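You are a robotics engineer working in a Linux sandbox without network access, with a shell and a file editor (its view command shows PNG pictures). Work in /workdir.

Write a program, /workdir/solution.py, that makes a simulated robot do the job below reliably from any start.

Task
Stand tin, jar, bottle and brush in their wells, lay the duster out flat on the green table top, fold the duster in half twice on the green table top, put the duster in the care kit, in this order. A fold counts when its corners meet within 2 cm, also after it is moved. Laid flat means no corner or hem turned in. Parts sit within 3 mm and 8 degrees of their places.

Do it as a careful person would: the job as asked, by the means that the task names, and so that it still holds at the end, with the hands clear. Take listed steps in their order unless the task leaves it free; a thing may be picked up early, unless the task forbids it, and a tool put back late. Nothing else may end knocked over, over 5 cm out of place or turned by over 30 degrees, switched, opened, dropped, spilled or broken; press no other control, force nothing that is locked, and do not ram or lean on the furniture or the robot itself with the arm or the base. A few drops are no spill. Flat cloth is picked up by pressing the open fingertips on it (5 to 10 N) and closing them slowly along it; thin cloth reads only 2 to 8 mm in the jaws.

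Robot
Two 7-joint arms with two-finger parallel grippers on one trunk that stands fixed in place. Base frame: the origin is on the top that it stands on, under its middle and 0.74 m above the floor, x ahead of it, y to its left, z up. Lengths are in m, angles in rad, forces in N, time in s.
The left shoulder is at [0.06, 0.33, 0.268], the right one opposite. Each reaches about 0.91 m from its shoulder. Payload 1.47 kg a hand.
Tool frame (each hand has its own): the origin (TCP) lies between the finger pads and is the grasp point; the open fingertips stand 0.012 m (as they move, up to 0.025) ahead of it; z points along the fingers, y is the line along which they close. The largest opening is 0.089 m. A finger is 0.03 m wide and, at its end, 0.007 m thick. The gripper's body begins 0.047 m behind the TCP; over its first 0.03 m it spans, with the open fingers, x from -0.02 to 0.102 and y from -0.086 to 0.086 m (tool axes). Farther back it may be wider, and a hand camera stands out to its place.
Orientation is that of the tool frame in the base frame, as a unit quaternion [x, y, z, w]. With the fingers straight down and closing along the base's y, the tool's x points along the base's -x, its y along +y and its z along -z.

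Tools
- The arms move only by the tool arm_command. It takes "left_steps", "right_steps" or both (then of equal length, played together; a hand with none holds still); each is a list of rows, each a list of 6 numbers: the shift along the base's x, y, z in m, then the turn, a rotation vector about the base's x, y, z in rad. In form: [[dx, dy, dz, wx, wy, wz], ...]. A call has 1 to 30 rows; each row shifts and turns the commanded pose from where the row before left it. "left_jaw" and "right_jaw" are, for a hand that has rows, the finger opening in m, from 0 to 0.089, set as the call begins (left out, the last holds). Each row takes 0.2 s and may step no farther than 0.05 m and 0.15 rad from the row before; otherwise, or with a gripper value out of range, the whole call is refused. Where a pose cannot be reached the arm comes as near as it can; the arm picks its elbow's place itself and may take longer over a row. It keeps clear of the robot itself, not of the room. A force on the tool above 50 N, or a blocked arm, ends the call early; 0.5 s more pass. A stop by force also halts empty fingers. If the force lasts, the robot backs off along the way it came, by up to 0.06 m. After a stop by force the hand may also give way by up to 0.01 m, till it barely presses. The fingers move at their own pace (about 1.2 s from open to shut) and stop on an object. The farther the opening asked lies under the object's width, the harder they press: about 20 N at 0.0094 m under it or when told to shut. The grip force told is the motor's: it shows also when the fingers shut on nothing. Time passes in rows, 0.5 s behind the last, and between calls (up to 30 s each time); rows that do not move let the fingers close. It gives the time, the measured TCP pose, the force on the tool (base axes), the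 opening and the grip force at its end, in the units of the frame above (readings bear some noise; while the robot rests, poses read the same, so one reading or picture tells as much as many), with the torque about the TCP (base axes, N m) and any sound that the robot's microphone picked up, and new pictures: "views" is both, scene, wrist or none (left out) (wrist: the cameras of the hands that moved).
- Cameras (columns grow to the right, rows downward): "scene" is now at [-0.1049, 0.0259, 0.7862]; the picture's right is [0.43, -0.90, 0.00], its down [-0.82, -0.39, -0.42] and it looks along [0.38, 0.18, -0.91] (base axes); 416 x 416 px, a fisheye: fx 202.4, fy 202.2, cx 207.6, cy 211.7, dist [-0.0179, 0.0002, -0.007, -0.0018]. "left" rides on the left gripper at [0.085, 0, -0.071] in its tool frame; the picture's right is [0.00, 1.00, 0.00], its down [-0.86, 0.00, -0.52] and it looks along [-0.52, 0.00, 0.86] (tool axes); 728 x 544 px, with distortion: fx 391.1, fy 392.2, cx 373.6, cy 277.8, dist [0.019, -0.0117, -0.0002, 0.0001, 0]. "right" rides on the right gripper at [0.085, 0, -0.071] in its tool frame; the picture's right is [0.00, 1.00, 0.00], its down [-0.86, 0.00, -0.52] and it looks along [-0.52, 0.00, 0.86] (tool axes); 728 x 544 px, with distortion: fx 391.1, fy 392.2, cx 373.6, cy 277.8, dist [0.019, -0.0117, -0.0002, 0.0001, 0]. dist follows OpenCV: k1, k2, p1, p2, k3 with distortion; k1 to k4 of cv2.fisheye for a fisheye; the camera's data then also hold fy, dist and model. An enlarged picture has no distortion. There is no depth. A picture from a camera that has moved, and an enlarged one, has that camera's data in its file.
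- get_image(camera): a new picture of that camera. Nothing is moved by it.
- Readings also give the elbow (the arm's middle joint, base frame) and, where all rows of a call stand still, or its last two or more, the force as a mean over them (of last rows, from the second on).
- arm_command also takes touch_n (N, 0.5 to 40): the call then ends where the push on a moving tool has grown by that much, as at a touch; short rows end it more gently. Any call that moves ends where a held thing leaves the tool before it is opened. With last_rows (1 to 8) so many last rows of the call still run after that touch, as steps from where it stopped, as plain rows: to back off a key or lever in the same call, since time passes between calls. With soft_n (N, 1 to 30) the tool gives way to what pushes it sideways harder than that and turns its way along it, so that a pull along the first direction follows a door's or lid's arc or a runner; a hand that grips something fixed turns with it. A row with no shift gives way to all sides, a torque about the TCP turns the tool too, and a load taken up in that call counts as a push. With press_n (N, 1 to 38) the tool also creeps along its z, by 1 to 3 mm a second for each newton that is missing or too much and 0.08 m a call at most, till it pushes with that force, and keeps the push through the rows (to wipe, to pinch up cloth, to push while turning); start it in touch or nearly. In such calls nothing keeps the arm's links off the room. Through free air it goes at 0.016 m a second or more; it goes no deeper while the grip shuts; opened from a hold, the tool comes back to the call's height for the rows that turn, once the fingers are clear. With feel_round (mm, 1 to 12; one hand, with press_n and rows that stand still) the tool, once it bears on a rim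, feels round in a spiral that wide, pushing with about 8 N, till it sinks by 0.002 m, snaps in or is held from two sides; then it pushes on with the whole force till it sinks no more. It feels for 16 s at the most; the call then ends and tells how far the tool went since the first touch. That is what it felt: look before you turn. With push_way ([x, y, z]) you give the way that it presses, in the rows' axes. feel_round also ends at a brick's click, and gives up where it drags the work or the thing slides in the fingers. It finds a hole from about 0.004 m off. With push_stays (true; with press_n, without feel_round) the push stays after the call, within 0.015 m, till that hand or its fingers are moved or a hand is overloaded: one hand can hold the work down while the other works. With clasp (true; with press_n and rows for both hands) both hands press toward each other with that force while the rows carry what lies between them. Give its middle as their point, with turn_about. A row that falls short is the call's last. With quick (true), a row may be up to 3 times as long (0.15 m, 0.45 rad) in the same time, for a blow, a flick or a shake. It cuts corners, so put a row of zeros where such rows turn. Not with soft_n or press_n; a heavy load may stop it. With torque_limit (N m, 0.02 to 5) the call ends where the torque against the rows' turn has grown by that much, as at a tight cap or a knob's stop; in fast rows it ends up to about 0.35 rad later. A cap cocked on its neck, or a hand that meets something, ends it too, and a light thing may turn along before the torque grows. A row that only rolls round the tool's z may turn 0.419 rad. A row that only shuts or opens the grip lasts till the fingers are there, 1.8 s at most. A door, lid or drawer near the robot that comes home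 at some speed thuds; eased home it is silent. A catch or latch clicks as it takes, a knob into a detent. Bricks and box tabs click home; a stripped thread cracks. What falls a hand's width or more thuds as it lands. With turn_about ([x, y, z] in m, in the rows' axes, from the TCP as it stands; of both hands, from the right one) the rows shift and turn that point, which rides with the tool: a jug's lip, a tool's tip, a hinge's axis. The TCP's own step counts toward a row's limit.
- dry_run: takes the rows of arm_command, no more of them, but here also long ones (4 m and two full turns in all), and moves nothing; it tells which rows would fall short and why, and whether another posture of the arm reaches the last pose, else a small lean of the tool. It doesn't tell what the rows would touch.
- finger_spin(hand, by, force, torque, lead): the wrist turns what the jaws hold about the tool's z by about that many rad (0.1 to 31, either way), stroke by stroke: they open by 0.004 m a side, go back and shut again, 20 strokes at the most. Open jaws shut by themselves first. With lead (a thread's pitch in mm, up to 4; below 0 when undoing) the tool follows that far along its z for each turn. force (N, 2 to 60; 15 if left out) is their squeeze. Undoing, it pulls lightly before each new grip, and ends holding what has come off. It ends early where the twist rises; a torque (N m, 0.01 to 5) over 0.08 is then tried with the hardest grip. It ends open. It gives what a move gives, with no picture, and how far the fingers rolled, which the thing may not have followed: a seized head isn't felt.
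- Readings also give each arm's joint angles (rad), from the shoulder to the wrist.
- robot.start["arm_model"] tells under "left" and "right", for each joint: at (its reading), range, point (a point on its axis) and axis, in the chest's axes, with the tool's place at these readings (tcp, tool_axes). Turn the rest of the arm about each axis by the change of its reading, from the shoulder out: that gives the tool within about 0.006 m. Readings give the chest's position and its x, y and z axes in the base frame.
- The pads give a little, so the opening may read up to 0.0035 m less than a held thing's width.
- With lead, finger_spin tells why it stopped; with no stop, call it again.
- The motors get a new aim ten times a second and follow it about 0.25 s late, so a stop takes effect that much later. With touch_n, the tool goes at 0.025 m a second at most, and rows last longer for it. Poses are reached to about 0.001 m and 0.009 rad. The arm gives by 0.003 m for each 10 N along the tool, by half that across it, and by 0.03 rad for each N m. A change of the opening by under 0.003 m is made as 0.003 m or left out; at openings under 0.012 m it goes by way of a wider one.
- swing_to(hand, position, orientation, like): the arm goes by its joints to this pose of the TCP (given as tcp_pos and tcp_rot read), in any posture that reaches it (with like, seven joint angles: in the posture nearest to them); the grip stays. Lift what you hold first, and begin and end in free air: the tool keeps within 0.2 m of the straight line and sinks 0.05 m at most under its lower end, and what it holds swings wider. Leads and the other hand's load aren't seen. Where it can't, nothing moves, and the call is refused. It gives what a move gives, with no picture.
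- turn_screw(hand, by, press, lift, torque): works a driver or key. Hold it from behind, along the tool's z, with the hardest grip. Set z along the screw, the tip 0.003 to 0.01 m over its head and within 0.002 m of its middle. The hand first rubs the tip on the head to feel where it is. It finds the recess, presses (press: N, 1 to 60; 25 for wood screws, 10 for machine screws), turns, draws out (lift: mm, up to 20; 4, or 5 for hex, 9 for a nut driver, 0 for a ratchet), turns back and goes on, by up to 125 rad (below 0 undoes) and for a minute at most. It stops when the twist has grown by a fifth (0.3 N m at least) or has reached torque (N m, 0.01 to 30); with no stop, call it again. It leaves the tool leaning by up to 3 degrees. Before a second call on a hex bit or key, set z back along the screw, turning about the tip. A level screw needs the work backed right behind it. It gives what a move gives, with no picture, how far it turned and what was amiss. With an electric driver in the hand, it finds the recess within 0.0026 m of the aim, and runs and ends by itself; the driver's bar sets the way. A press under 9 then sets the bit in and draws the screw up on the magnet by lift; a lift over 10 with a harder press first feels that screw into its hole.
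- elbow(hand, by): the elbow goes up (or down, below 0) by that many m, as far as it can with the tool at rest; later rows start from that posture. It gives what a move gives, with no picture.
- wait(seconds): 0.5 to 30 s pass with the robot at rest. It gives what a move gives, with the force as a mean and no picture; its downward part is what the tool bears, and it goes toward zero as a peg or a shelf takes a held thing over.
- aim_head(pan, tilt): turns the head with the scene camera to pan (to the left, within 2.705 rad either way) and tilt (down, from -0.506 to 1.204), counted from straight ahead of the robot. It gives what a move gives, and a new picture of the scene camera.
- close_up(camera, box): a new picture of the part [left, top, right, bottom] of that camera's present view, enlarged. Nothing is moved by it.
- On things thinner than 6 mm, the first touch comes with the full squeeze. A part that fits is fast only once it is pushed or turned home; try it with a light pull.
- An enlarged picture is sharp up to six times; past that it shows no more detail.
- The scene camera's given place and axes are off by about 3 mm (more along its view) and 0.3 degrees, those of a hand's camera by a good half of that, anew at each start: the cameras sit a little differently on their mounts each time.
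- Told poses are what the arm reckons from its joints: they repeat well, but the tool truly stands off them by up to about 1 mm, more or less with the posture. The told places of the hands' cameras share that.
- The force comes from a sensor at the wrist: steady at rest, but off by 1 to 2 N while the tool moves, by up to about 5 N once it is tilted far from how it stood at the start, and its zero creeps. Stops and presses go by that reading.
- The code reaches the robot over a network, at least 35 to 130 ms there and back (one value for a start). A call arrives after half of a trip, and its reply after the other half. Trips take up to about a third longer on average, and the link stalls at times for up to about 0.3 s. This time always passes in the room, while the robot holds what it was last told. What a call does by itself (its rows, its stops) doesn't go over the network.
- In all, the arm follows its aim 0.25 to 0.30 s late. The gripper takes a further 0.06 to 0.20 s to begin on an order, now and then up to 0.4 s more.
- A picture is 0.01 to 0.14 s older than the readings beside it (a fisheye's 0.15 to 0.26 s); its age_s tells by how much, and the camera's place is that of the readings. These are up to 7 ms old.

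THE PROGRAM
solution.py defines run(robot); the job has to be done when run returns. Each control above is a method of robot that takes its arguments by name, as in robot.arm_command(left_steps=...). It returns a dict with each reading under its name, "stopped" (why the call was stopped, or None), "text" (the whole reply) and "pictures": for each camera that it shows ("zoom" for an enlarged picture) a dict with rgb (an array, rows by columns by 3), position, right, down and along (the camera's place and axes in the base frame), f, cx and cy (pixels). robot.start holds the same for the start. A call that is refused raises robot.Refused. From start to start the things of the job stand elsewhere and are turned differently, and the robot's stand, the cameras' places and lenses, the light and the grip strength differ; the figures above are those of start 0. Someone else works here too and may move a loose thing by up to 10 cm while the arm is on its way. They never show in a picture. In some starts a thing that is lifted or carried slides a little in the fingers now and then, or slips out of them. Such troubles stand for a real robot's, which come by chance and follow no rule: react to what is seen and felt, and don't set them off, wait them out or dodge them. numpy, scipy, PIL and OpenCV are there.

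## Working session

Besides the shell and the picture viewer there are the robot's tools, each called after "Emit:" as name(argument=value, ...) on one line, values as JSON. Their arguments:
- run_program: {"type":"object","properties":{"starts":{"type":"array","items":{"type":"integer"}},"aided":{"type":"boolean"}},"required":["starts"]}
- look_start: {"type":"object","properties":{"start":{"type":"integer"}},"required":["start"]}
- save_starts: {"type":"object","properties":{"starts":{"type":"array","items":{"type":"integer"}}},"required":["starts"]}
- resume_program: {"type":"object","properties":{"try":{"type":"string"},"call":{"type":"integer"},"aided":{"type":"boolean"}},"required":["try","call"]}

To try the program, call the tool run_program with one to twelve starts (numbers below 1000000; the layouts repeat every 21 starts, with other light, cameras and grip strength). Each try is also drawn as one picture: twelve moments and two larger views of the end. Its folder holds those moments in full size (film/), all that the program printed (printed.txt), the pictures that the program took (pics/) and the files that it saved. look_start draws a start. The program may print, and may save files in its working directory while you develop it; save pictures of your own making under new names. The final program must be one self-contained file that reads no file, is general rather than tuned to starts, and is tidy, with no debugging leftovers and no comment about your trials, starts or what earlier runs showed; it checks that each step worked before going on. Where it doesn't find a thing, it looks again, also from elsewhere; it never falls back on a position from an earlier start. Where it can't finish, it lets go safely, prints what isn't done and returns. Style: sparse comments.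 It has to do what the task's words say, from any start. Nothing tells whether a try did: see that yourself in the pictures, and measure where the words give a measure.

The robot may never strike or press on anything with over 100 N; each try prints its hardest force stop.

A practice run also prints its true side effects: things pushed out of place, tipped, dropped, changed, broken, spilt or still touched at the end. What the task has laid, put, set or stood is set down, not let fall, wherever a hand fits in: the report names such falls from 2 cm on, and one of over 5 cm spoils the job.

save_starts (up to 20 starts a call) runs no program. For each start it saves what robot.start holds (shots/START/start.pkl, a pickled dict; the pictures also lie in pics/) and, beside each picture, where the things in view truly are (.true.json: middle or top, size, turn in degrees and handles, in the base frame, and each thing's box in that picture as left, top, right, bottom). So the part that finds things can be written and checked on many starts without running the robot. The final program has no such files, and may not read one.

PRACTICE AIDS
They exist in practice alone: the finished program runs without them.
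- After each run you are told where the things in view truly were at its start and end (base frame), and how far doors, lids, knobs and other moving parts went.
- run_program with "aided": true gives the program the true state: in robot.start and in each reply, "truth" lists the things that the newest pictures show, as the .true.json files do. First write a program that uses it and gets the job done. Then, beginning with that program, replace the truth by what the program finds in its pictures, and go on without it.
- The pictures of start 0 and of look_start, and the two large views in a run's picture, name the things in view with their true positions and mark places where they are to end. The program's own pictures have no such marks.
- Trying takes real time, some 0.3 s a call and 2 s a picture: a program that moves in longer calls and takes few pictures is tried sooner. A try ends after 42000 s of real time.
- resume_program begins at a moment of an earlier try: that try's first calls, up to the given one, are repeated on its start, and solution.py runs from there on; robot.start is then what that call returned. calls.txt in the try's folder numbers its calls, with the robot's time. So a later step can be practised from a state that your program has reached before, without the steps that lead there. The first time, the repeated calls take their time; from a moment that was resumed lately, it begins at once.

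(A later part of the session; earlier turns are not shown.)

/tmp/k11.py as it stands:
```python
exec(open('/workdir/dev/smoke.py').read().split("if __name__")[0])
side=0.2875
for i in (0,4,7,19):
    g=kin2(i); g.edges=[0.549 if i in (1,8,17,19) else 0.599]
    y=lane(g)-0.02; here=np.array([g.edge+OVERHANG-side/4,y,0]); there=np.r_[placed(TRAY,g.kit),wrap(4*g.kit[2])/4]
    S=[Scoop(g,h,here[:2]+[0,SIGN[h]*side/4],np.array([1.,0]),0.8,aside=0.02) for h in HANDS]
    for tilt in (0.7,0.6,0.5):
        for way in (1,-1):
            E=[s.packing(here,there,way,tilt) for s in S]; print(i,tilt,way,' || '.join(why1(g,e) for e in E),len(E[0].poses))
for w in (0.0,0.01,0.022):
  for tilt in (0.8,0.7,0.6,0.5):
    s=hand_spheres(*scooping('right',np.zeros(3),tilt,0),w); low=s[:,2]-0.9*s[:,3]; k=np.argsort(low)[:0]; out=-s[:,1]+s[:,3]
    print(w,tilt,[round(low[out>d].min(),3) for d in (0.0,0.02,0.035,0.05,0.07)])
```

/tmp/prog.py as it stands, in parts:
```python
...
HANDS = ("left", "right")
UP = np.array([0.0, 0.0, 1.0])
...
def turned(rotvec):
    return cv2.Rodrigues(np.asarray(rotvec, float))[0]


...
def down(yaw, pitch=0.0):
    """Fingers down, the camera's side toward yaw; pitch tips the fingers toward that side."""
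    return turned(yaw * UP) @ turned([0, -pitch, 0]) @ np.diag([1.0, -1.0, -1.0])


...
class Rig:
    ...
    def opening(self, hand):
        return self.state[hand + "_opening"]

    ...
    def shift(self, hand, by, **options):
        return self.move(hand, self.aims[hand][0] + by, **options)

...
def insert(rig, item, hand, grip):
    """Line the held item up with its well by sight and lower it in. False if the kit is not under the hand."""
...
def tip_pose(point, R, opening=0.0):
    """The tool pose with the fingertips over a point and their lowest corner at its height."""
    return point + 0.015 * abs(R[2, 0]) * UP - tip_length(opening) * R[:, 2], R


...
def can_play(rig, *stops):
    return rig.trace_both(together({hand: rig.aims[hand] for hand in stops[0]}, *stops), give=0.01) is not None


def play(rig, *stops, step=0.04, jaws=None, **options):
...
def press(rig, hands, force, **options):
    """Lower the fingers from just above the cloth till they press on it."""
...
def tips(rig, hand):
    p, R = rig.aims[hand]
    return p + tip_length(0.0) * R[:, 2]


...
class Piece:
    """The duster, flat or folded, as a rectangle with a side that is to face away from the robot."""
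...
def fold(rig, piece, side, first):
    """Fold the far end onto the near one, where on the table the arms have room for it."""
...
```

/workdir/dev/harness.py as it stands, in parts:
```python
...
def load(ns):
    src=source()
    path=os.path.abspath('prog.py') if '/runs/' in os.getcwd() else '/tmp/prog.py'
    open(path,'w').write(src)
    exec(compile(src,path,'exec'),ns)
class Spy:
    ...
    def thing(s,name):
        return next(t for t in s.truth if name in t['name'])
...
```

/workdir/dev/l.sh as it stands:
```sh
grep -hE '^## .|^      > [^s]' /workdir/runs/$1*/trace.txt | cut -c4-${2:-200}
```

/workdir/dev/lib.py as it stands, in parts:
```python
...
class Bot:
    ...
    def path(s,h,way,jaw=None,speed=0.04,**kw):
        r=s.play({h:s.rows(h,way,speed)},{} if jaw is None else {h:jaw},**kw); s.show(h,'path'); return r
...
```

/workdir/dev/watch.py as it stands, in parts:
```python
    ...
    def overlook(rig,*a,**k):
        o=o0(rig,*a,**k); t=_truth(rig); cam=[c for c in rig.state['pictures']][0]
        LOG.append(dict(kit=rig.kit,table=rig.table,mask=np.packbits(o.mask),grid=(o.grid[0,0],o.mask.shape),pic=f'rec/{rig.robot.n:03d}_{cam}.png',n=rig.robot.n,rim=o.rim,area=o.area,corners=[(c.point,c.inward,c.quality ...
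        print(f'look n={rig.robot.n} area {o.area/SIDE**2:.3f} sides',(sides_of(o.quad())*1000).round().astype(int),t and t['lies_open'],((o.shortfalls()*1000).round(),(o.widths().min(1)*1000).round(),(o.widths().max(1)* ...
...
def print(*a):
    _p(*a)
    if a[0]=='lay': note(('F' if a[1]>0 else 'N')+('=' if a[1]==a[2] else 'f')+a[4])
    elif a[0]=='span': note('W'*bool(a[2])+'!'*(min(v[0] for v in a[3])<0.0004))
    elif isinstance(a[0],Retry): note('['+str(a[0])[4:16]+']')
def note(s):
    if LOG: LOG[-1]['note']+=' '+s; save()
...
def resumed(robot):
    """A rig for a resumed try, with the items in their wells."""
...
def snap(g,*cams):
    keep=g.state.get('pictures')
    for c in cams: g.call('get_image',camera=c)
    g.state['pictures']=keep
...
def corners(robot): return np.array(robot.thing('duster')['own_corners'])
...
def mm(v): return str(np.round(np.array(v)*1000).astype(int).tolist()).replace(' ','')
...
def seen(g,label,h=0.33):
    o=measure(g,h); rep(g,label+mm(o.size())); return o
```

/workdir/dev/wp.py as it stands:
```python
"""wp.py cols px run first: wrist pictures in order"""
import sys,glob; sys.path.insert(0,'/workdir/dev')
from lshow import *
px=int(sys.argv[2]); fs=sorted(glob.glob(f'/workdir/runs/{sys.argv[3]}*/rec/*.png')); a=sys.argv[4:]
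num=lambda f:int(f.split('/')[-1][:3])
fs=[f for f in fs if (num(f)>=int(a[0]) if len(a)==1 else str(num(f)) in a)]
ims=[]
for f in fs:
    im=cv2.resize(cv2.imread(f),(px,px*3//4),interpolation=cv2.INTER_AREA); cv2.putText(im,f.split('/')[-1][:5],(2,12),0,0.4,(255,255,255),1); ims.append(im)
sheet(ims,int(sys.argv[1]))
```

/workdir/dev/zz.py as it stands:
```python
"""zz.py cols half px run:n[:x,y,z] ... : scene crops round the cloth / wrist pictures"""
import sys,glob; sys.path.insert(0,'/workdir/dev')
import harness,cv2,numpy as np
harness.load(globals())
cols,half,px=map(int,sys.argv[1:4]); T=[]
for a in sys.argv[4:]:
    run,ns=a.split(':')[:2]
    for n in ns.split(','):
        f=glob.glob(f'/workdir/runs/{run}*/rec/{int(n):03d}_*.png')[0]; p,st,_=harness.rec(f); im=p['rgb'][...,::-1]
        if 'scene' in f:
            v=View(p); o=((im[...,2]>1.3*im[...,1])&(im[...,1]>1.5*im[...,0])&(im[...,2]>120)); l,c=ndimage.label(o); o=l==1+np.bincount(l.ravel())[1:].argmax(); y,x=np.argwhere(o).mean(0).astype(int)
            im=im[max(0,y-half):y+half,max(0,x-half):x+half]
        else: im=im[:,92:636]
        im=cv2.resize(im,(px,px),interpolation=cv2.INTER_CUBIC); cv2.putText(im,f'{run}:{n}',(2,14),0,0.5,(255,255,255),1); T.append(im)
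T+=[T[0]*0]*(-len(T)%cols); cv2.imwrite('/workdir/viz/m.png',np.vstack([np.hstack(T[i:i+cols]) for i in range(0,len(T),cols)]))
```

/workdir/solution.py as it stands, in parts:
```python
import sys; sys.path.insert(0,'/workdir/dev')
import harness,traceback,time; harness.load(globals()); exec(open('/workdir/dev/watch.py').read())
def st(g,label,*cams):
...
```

Emit:
resume_program(try="118_start130", call=397, aided=true)

```text
start 130: the program ran to its end; ended at 929 s after 105 calls; force stops 0; side effects: none; picture: runs/119_start130/film.png
truly, at the start (base frame, m): care kit middle [0.46, -0.238, 0.015], turned 89.0 degrees; horsehair brush middle [0.238, -0.107, 0.018], turned 162.0 degrees; balm tin middle [0.263, -0.349, 0.014], turned -115.0 degrees; wax jar middle [0.166, -0.18, 0.021], turned 34.0 degrees; lotion bottle middle [0.327, 0.007, 0.042], turned 154.0 degrees; duster middle [0.32, 0.21, 0.016], its own corners [[0.358, 0.094, 0.001], [0.325, 0.194, 0.001], [0.223, 0.299, 0.001], [0.392, 0.233, 0.001]], 25% lying open; green table top top [0.25, 0.012, 0.0], turned 0.0 degrees; care kit top [0.461, -0.188, 0.005], turned 89.0 degrees
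truly, at the end (base frame, m): care kit middle [0.46, -0.238, 0.015], turned 89.0 degrees; horsehair brush middle [0.458, -0.337, 0.03], turned 179.0 degrees; balm tin middle [0.521, -0.325, 0.026], turned -111.0 degrees; wax jar middle [0.395, -0.314, 0.033], turned -22.0 degrees; lotion bottle middle [0.392, -0.36, 0.054], turned 9.0 degrees; duster middle [0.488, -0.196, 0.013], its own corners [[0.536, -0.28, 0.016], [0.535, -0.259, 0.01], [0.535, -0.257, 0.009], [0.537, -0.268, 0.016]], 24% lying open; green table top top [0.25, 0.012, 0.0], turned 0.0 degrees; care kit top [0.461, -0.188, 0.005], turned 89.0 degrees
```

```bash
cd /workdir; sh dev/l.sh 119 300; sed -i 's/for i in (0,4,7,19)/for i in (1,17)/; s/for tilt in (0.7,0.6,0.5):/for tilt in ((0.58,0.024),):/; s/way,tilt) for/way,*tilt) for/; /^for w in/,$d' /tmp/k11.py; python /tmp/k11.py
```

```text
look n=2 area 0.475 sides [269 141 267 140] 0.49 
took right tilt 0.8 edge 0.5995 True n 13 [[627,31,28],[344,26,4],[344,20,3],[625,35,23]] tips [[617,172,63],[619,55,4]] [779,19]
took left tilt 0.8 edge 0.5995 True n 19 [[627,32,28],[344,26,4],[344,20,3],[625,35,23]] tips [[619,141,4],[619,55,4]] [19,19]
c0 n 21 [[583,31,94],[344,26,4],[344,20,3],[583,36,90]] tips [[581,140,72],[579,56,72]] [19,19]
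c3 n 25 [[483,28,119],[344,26,4],[344,20,3],[484,35,117]] tips [[487,137,101],[483,57,100]] [19,19]
c6 n 32 [[384,34,76],[344,26,5],[344,20,3],[382,40,73]] tips [[394,137,51],[387,56,51]] [19,19]
c9 n 34 [[342,32,41],[337,28,5],[337,21,3],[338,38,37]] tips [[355,139,15],[347,54,15]] [23,19]
down n 35 [[342,32,41],[337,28,5],[337,21,3],[338,38,37]] tips [[355,139,15],[347,54,15]] [23,19]
off n 37 [[318,26,9],[338,28,4],[338,21,2],[321,28,13]] tips [[352,165,102],[345,28,102]] [224,220]
look n=46 area 0.262 sides [134 150 147 145] 0.25 
F2[152,152] 21/22 [[-11,0,9],[9,2,4],[9,-5,2],[-8,2,13]] top 0.019
look n=57 area 0.264 sides [148 146 127 148] 0.26 
look n=67 area 0.265 sides [148 130 146 148] 0.26 
took right tilt 0.8 edge 0.5995 True n 80 [[622,28,27],[622,46,9],[628,50,6],[623,32,25]] tips [[616,177,62],[619,51,5]] [775,30]
took left tilt 0.8 edge 0.5995 True n 86 [[622,29,27],[622,46,10],[628,50,6],[623,32,25]] tips [[620,146,5],[620,51,5]] [30,30]
c0 n 88 [[549,31,268],[547,52,254],[547,61,257],[548,33,264]] tips [[550,145,249],[546,55,249]] [27,27]
c3 n 90 [[382,-253,270],[380,-235,254],[379,-226,256],[380,-252,267]] tips [[377,-139,251],[379,-232,249]] [27,27]
c6 n 93 [[450,-256,108],[451,-239,92],[455,-230,92],[449,-254,105]] tips [[451,-140,87],[451,-237,87]] [27,27]
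c9 n 95 [[522,-254,47],[525,-241,28],[533,-236,26],[521,-252,44]] tips [[524,-138,24],[525,-237,24]] [30,30]
down n 96 [[522,-254,47],[525,-241,28],[533,-236,26],[521,-252,44]] tips [[524,-138,24],[525,-237,24]] [30,30]
off n 98 [[536,-280,16],[535,-259,10],[535,-257,9],[537,-268,16]] tips [[529,-104,108],[529,-271,111]] [220,224]
look n=103 area 0.239 sides [140 128 156 127] 0.24 
look n=105 area 0.239 sides [139 126 156 127] 0.24 
tray[135,162] 23/24 [[0,-14,16],[-1,7,10],[-1,9,9],[1,-2,16]] top 0.036
[[-91,-77],[-70,-75],[-68,-75],[-79,-78]]
1 (0.58, 0.024) 1 0.8:trunk@9 1.0:trunk@8 0.5:trunk@9 || -0.0:ok -0.3:ok 0.3:unreach@12 18
1 (0.58, 0.024) -1 0.8:ok 1.0:ok 0.5:ok || -0.0:slack@126 -0.3:things@13 0.3:slack@126 18
17 (0.58, 0.024) 1 0.8:ok 1.0:trunk@9 0.5:ok || -0.0:ok -0.3:ok 0.3:ok 18
17 (0.58, 0.024) -1 0.8:ok 1.0:ok 0.5:ok || -0.0:slack@126 -0.3:things@13 0.3:slack@126 18
```

```bash
cd /workdir && ls runs/119_start130/rec/*.png | sed 's/.*rec.//' | tr '\n' ' ' && python dev/zz.py 4 42 400 119:25,32,34,46,90,93,95,105
```

```text
002_left.png 007_left.png 013_scene.png 019_scene.png 021_scene.png 025_right.png 032_right.png 034_right.png 035_scene.png 037_scene.png 046_left.png 057_left.png 067_left.png 074_left.png 080_scene.png 086_scene.png 088_scene.png 090_right.png 093_right.png 095_right.png 096_scene.png 098_scene.png 103_left.png 105_left.png 
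```

View /workdir/viz/m.png

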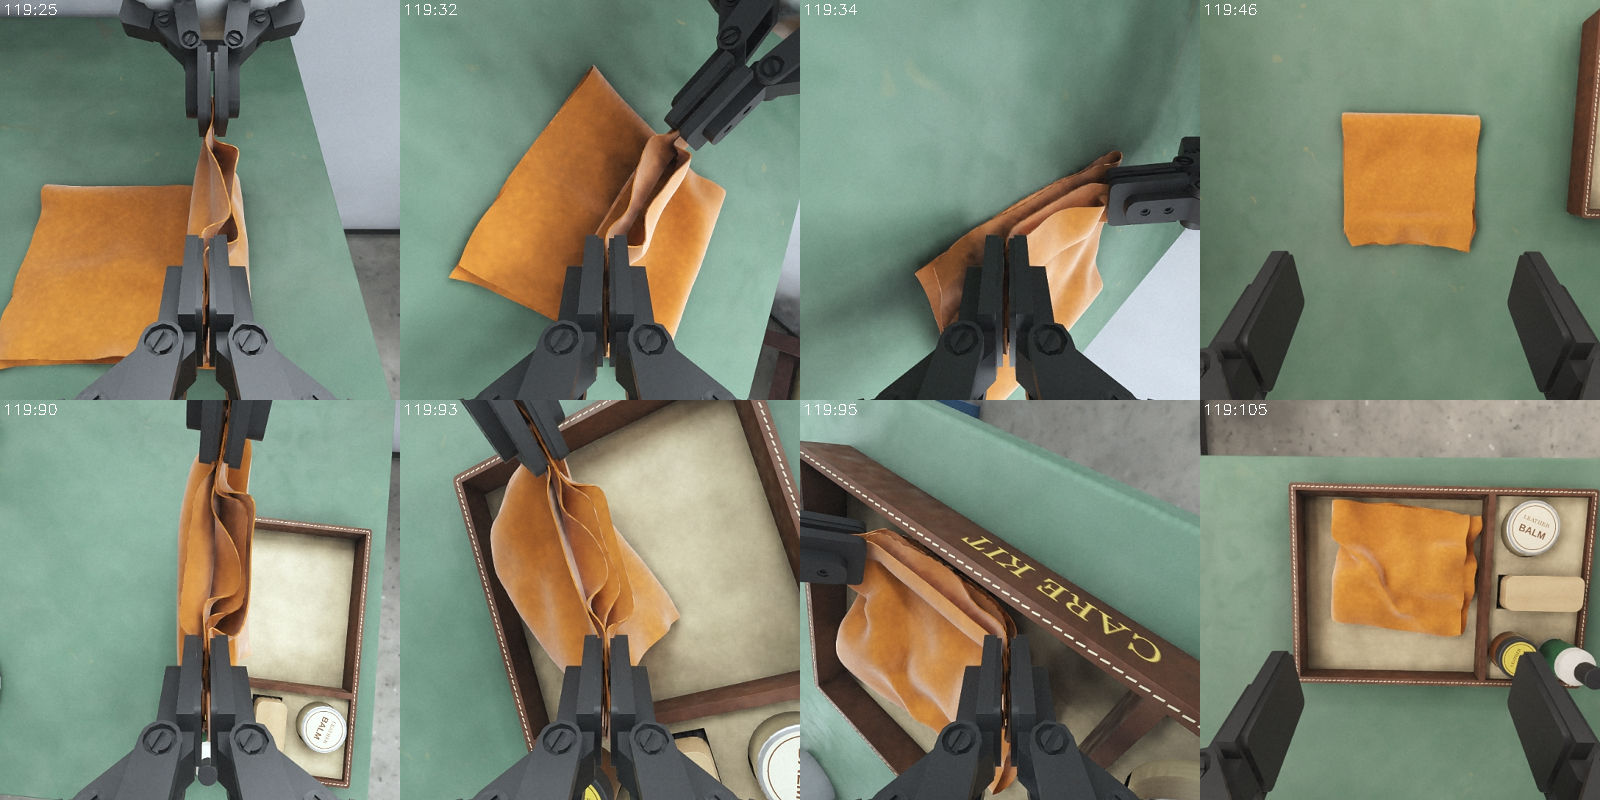

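```bash
cd /workdir && cat > dev/c3.py <<'EOF'
import sys; sys.path.insert(0,'/workdir/dev')
import harness,traceback,time; harness.load(globals()); exec(open('/workdir/dev/watch.py').read())
def st(g,label,*cams):
    snap(g,*(cams or ('scene',))); print(label,'n',g.robot.n,mm(corners(g.robot)),'tips',mm([tips(g,h) for h in HANDS]),mm([g.opening(h)*10 for h in HANDS]),g.robot.thing('duster')['top_z'])
_s=slip_out
def slip_out(g,hands):
    st(g,'down','left','right'); y=np.mean([tips(g,h)[1] for h in HANDS]); x=tips(g,'right')[0]
    _s(g,['left']); st(g,'left off','left','right')
    for yaw in (np.pi,0.0):
        poses=[tip_pose(np.array([x+0.105,y+0.008,z]),turned([-0.0,0,0])@down(yaw),0.07) for z in (0.1,0.035)]
        if can_play(g,*[{'left':p} for p in poses]): break
    print('yaw',yaw)
    play(g,*[{'left':p} for p in poses],jaws={'left':0.07}); st(g,'over','left','right'); press(g,['left'],5); st(g,'pressed','right')
    _s(g,['right']); st(g,'right off','right'); g.shift('left',0.07*UP,step=0.015); st(g,'off','right')
def run(robot):
    robot,g=resumed(robot); g.berth=0.008
    g.mounts={'left':np.array([1.1,-0.2,-5,-0.4,-1.2,-0.8])/1000,'right':np.array([0.6,-0.8,0.9,2,0,-0.1])/1000}
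    try:
        side=0.288; g.cloth=np.array([[0.48,0.1]]); g.edges=[0.5995]*2; o=overlook(g,0.395); P=Piece(g,o,0.0); P.lengths=np.array([[0.294],[0.290]]); P.area=0.5*side**2; P.note(o,0.0)
        fold(g,P,side,False); o=seen(g,'F2',0.32)
    except Exception: print('CRASH',traceback.format_exc()[-900:].replace('\n',' '))
EOF
cp dev/c3.py solution.py
```

```text
(no output)
```

Emit:
resume_program(try="118_start130", call=397, aided=true)

```text
start 130: the program ran to its end; ended at 808 s after 23 calls; force stops 0; side effects: care cloth is still touched; picture: runs/120_start130/film.png
truly, at the start (base frame, m): care kit middle [0.46, -0.238, 0.015], turned 89.0 degrees; horsehair brush middle [0.238, -0.107, 0.018], turned 162.0 degrees; balm tin middle [0.263, -0.349, 0.014], turned -115.0 degrees; wax jar middle [0.166, -0.18, 0.021], turned 34.0 degrees; lotion bottle middle [0.327, 0.007, 0.042], turned 154.0 degrees; duster middle [0.32, 0.21, 0.016], its own corners [[0.358, 0.094, 0.001], [0.325, 0.194, 0.001], [0.223, 0.299, 0.001], [0.392, 0.233, 0.001]], 25% lying open; green table top top [0.25, 0.012, 0.0], turned 0.0 degrees; care kit top [0.461, -0.188, 0.005], turned 89.0 degrees
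truly, at the end (base frame, m): care kit middle [0.46, -0.238, 0.015], turned 89.0 degrees; horsehair brush middle [0.458, -0.337, 0.03], turned 179.0 degrees; wax jar middle [0.395, -0.314, 0.033], turned -22.0 degrees; lotion bottle middle [0.392, -0.36, 0.054], turned 9.0 degrees; duster middle [0.397, 0.09, 0.005], its own corners [[0.342, 0.031, 0.039], [0.339, 0.025, 0.004], [0.339, 0.018, 0.002], [0.339, 0.036, 0.034]], 23% lying open; green table top top [0.25, 0.012, 0.0], turned 0.0 degrees
```

```bash
cd /workdir; sh dev/l.sh 120 300; python dev/wp.py 4 400 120 20
```

```text
look n=2 area 0.475 sides [268 143 267 141] 0.49 
down n 22 [[342,31,40],[339,27,5],[339,20,3],[339,37,35]] tips [[351,139,15],[348,53,15]] [19,19] 0.04
   > the left forearm leant on something, up to 25 N | stopped in row 7 (left hand): the arm was blocked (forearm on something outside); the commanded pose is now the measured one
CRASH ns/120_start130/prog.py", line 440, in eased     return function(*arguments)   File "/workdir/runs/120_start130/prog.py", line 2015, in take_across     slip_out(rig, [errand.hand for errand in errands])     ~~~~~~~~^^^^^^^^^^^^^^^^^^^^^^^^^^^^^^^^^^^^^^^^^^   File "solution.py", line 8, in 
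```

View /workdir/viz/m.png

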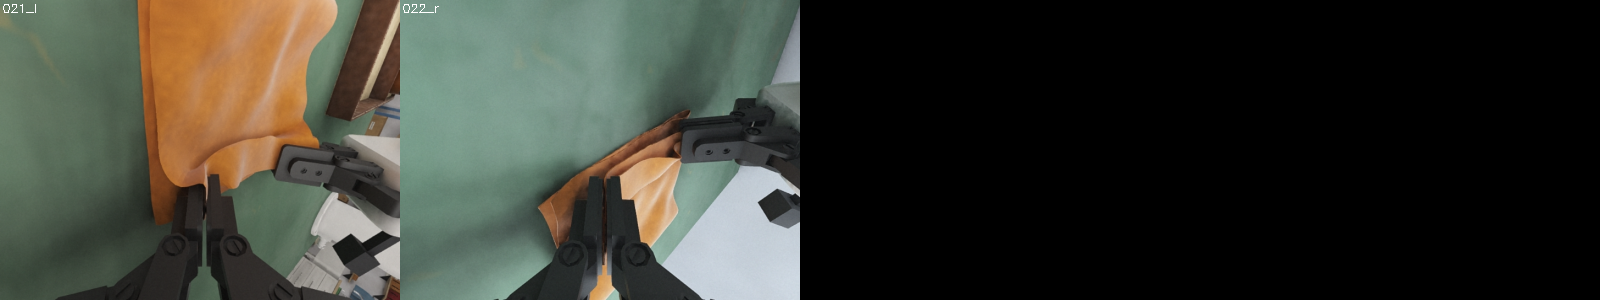

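```bash
cd /workdir && grep -vE "^      (cloth|qr)" runs/120_start130/trace.txt | tail -n 22 | cut -c1-170; echo; grep -vE "^      (cloth|qr)" runs/118_start130/trace.txt | sed -n '/^\[49 /,/^\[66 /p' | cut -c1-130; echo;  grep -vE "^      (cloth|qr)" runs/119_start130/trace.txt | sed -n '/^\[20 /,/^\[37 /p' | cut -c1-130
```

```text
[13 t=782.1 77s] arm_command {'right_jaw': 0.0} R n=1 p=[0.6207, 0.0373, 0.0211] F=[0.9, 0.2, 1.1] o=0.0019/27.8
[14 t=788.2 115s] arm_command {'touch_n': 10} L n=7 p=[0.6185, 0.132, -0.0005] F=[0.0, -0.8, -0.5] o=0.0779/0.0
      ql [-2.313, -1.166, 2.112, 1.663, 1.744, 1.606, 2.304]
[15 t=789.7 125s] arm_command {} L n=4 p=[0.6186, 0.1269, 0.035] F=[-0.3, -0.3, -0.6] o=0.0779/0.0
      ql [-2.278, -1.103, 2.068, 1.686, 1.705, 1.625, 2.342]
[16 t=790.9 134s] arm_command {'left_jaw': 0.045} L n=3 p=[0.6193, 0.1432, 0.0307] F=[0.3, -0.7, -0.5] o=0.0448/0.2
      ql [-2.316, -1.114, 2.072, 1.679, 1.7, 1.648, 2.318]
[17 t=792.1 142s] arm_command {'left_jaw': 0.006} L n=3 p=[0.6212, 0.1575, 0.0216] F=[-0.2, -1.5, -0.3] o=0.0061/0.4
      ql [-2.354, -1.138, 2.08, 1.658, 1.696, 1.663, 2.29]
[18 t=793.4 151s] arm_command {'left_jaw': 0.0} L n=1 p=[0.621, 0.1571, 0.0219] F=[-0.4, -1.8, 0.1] o=0.0019/27.5
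      ql [-2.347, -1.136, 2.077, 1.662, 1.695, 1.658, 2.292]
[19 t=800.3 208s] arm_command {} L n=30 p=[0.4383, 0.1565, 0.099] F=[-0.6, -3.1, -0.8] o=0.0019/27.3 R n=30 p=[0.4358, 0.0368, 0.0993] F=[0.6, 3.3, 0.5] o=0.0019/27.7
      ql [-1.84, -0.764, 1.731, 2.464, 1.655, 1.747, 0.178]
[20 t=805.1 255s] arm_command {} L n=19 p=[0.3487, 0.1549, 0.0323] F=[0.2, -4.0, 0.2] o=0.0019/27.1 R n=19 p=[0.3465, 0.0374, 0.0334] F=[0.7, 3.5, 0.4] o=0.0019/27.7
      ql [-1.405, -0.497, 1.66, 2.78, 1.716, 1.159, -1.061]
[21 t=None 257s] get_image {'camera': 'left'}
[22 t=None 259s] get_image {'camera': 'right'}
## down n 22 [[342,31,40],[339,27,5],[339,20,3],[339,37,35]] tips [[351,139,15],[348,53,15]] [19,19] 0.04
[23 t=808.1 286s] arm_command {'left_jaw': 0.022} L n=8 p=[0.3457, 0.1772, 0.0548] F=[-0.3, -0.9, -0.5] o=0.022/0.0
      > the left forearm leant on something, up to 25 N | stopped in row 7 (left hand): the arm was blocked (forearm on something outside); the commanded pose is now the 
      ql [-1.885, 0.18, 2.04, 2.831, 1.286, 0.585, -0.927]
## CRASH ns/120_start130/prog.py", line 440, in eased     return function(*arguments)   File "/workdir/runs/120_start130/prog.py", line 2015, in take_across     slip_out(

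[49 t=680.1 266s] arm_command {} L n=30 p=[0.4189, 0.2435, 0.1133] F=[0.0, -0.6, -0.7] o=0.0015/27.6 R n=30 p=[0.4206, -0.0052, 0.
      ql [-1.733, -0.545, 1.496, 2.506, 1.285, 1.466, 0.122]
[50 t=685.5 313s] arm_command {} L n=21 p=[0.3375, 0.2517, 0.0329] F=[0.1, 0.0, -0.3] o=0.0015/27.2 R n=21 p=[0.3387, -0.0093, 0.0
      ql [-1.255, -0.133, 1.199, 2.829, 1.251, 0.82, -1.066]
[51 t=None 315s] get_image {'camera': 'scene'}
## down n 51 [[340,-12,34],[339,252,33],[326,259,6],[339,-23,1]] tips [[338,237,13],[341,7,13]] [15,15]
[52 t=687.0 324s] arm_command {'left_jaw': 0.022, 'right_jaw': 0.022} L n=1 p=[0.3377, 0.2435, 0.0387] F=[0.2, 0.2, -0.3] o=0.0217
      ql [-1.21, -0.199, 1.189, 2.833, 1.288, 0.873, -1.049]
[53 t=687.9 329s] elbow {'by': -0.0345} L n=0 p=[0.3378, 0.2435, 0.0388] F=[0.0, 0.2, -0.4] o=0.0217/0.0
      > left hand out of reach, approached as far as the arm can: row 1
      ql [-1.21, -0.197, 1.189, 2.833, 1.288, 0.873, -1.049]
[54 t=688.8 333s] arm_command {} L n=1 p=[0.3378, 0.2435, 0.0388] F=[0.1, 0.4, -0.3] o=0.0217/0.0 R n=1 p=[0.3398, -0.0016, 0.0371
      ql [-1.21, -0.197, 1.189, 2.833, 1.288, 0.873, -1.049]
[55 t=689.7 338s] elbow {'by': -0.0346} L n=0 p=[0.3378, 0.2435, 0.0388] F=[-0.2, 0.1, -0.2] o=0.0217/0.1
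      > left hand out of reach, approached as far as the arm can: row 1
      ql [-1.21, -0.197, 1.189, 2.833, 1.288, 0.873, -1.049]
[56 t=690.7 343s] arm_command {} L n=1 p=[0.3363, 0.2519, 0.0418] F=[0.4, -0.8, -0.3] o=0.0217/0.0 R n=1 p=[0.3388, -0.0095, 0.040
      ql [-1.222, -0.211, 1.155, 2.833, 1.255, 0.908, -1.052]
[57 t=691.7 347s] elbow {'by': -0.0341} L n=0 p=[0.3367, 0.2523, 0.042] F=[0.0, -0.7, -0.3] o=0.0217/0.0
      > left hand out of reach, approached as far as the arm can: row 1
      ql [-1.223, -0.209, 1.155, 2.831, 1.253, 0.908, -1.052]
[58 t=692.5 351s] arm_command {} L n=1 p=[0.3362, 0.2593, 0.0456] F=[0.5, -0.1, -0.7] o=0.0217/0.0 R n=1 p=[0.3374, -0.0182, 0.045
      ql [-1.227, -0.234, 1.127, 2.831, 1.229, 0.937, -1.054]
[59 t=693.4 355s] elbow {'by': -0.0328} L n=0 p=[0.3361, 0.259, 0.0455] F=[0.6, -0.3, -0.4] o=0.0217/0.2
      > left hand out of reach, approached as far as the arm can: row 1
      ql [-1.227, -0.232, 1.127, 2.831, 1.229, 0.937, -1.054]
[60 t=694.2 359s] arm_command {} L n=1 p=[0.3349, 0.2673, 0.0518] F=[0.0, -0.5, -0.7] o=0.0217/0.1 R n=1 p=[0.3362, -0.0258, 0.050
      ql [-1.22, -0.283, 1.087, 2.833, 1.208, 0.986, -1.052]
[61 t=695.2 364s] elbow {'by': -0.031} L n=0 p=[0.335, 0.2674, 0.0516] F=[0.0, 0.0, 0.0] o=0.0217/0.1
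      > left hand out of reach, approached as far as the arm can: row 1
      ql [-1.328, -0.347, 1.196, 2.826, 1.248, 1.051, -1.075]
[62 t=696.2 368s] arm_command {} L n=1 p=[0.335, 0.2746, 0.0606] F=[0.2, 0.1, -0.4] o=0.0217/0.2 R n=1 p=[0.3367, -0.0336, 0.0597]
      ql [-1.316, -0.382, 1.138, 2.822, 1.213, 1.103, -1.068]
[63 t=697.2 369s] elbow {'by': -0.0268} L n=0 p=[0.3347, 0.2742, 0.0603] F=[0.4, -0.4, -0.3] o=0.0217/0.0
      ql [-1.449, -0.525, 1.269, 2.813, 1.288, 1.239, -1.11]
[64 t=698.2 370s] arm_command {} L n=2 p=[0.335, 0.2763, 0.1188] F=[0.4, -0.4, -0.3] o=0.0217/0.1 R n=2 p=[0.3361, -0.0355, 0.1175
      ql [-1.279, -0.716, 0.986, 2.794, 1.169, 1.461, -0.986]
[65 t=None 371s] get_image {'camera': 'scene'}
## off n 65 [[335,-23,1],[334,263,8],[325,259,4],[339,-23,1]] tips [[336,262,99],[338,-19,100]] [217,217]
[66 t=704.9 377s] arm_command {} R n=29 p=[0.3311, -0.3841, 0.3288] F=[0.6, 0.3, 0.2] o=0.0217/0.1

[20 t=784.0 151s] arm_command {} L n=17 p=[0.5822, 0.159, 0.085] F=[-0.1, -3.9, -0.8] o=0.0019/28.0 R n=17 p=[0.5797, 0.0367, 0.08
      ql [0.368, 0.621, -0.454, 1.885, 1.333, 1.344, 1.48]
[21 t=None 153s] get_image {'camera': 'scene'}
## c0 n 21 [[583,31,94],[344,26,4],[344,20,3],[583,36,90]] tips [[581,140,72],[579,56,72]] [19,19]
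[22 t=786.4 171s] arm_command {} L n=8 p=[0.5042, 0.1593, 0.1091] F=[-0.5, -2.0, -0.5] o=0.0019/28.0 R n=8 p=[0.5007, 0.0361, 0.10
      ql [0.351, 0.382, -0.431, 2.218, 1.36, 1.321, 0.716]
[23 t=787.5 181s] elbow {'by': -0.0139} L n=0 p=[0.5047, 0.1595, 0.1093] F=[-0.7, -2.7, -0.4] o=0.0019/27.8
      ql [0.649, 0.469, -0.763, 2.211, 1.447, 1.459, 0.698]
[24 t=788.4 188s] arm_command {} L n=1 p=[0.4865, 0.1582, 0.1118] F=[-0.1, -2.9, -0.9] o=0.0019/28.0 R n=1 p=[0.4837, 0.0348, 0.11
      ql [0.667, 0.41, -0.766, 2.278, 1.431, 1.429, 0.553]
[25 t=None 189s] get_image {'camera': 'right'}
## c3 n 25 [[483,28,119],[344,26,4],[344,20,3],[484,35,117]] tips [[487,137,101],[483,57,100]] [19,19]
[26 t=789.4 197s] arm_command {} L n=1 p=[0.4758, 0.1588, 0.1102] F=[-0.2, -2.7, -1.0] o=0.0019/27.7 R n=1 p=[0.4712, 0.0361, 0.10
      ql [0.686, 0.37, -0.773, 2.321, 1.417, 1.388, 0.463]
[27 t=790.5 206s] elbow {'by': -0.0204} L n=0 p=[0.4754, 0.1581, 0.1101] F=[-0.1, -2.5, -0.3] o=0.0019/27.6
      ql [0.942, 0.517, -1.063, 2.32, 1.513, 1.553, 0.45]
[28 t=791.9 217s] arm_command {} L n=3 p=[0.4414, 0.1567, 0.0996] F=[-0.5, -3.3, -0.8] o=0.0019/27.7 R n=3 p=[0.4363, 0.0368, 0.10
      ql [1.1, 0.405, -1.152, 2.452, 1.477, 1.4, 0.187]
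[29 t=792.7 224s] arm_command {} L n=1 p=[0.4304, 0.1563, 0.0945] F=[-0.4, -4.2, -0.7] o=0.0019/27.4 R n=1 p=[0.4257, 0.0373, 0.09
      ql [1.168, 0.354, -1.185, 2.499, 1.466, 1.316, 0.101]
[30 t=793.8 234s] elbow {'by': -0.027} L n=0 p=[0.4303, 0.1563, 0.0947] F=[-0.3, -4.1, -0.5] o=0.0019/27.8
      ql [1.304, 0.543, -1.349, 2.496, 1.553, 1.499, 0.093]
[31 t=795.7 251s] arm_command {} L n=5 p=[0.3924, 0.154, 0.0676] F=[-0.6, -4.9, -0.4] o=0.0019/27.5 R n=5 p=[0.3865, 0.039, 0.0674
      ql [1.593, 0.55, -1.494, 2.639, 1.599, 1.33, -0.229]
[32 t=None 253s] get_image {'camera': 'right'}
## c6 n 32 [[384,34,76],[344,26,5],[344,20,3],[382,40,73]] tips [[394,137,51],[387,56,51]] [19,19]
[33 t=799.3 290s] arm_command {} L n=13 p=[0.3526, 0.1551, 0.0336] F=[-0.5, -6.1, -0.3] o=0.0023/28.4 R n=13 p=[0.3452, 0.0386, 0.
      ql [1.752, 0.602, -1.497, 2.779, 1.754, 1.253, -1.035]
[34 t=None 292s] get_image {'camera': 'right'}
## c9 n 34 [[342,32,41],[337,28,5],[337,21,3],[338,38,37]] tips [[355,139,15],[347,54,15]] [23,19]
[35 t=None 294s] get_image {'camera': 'scene'}
## down n 35 [[342,32,41],[337,28,5],[337,21,3],[338,38,37]] tips [[355,139,15],[347,54,15]] [23,19]
[36 t=801.8 308s] arm_command {'left_jaw': 0.022, 'right_jaw': 0.022} L n=8 p=[0.3499, 0.1825, 0.1198] F=[-0.4, -0.7, -0.6] o=0.02
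      ql [2.079, 0.759, -2.056, 2.819, 1.463, 1.447, -0.829]
[37 t=None 309s] get_image {'camera': 'scene'}
```

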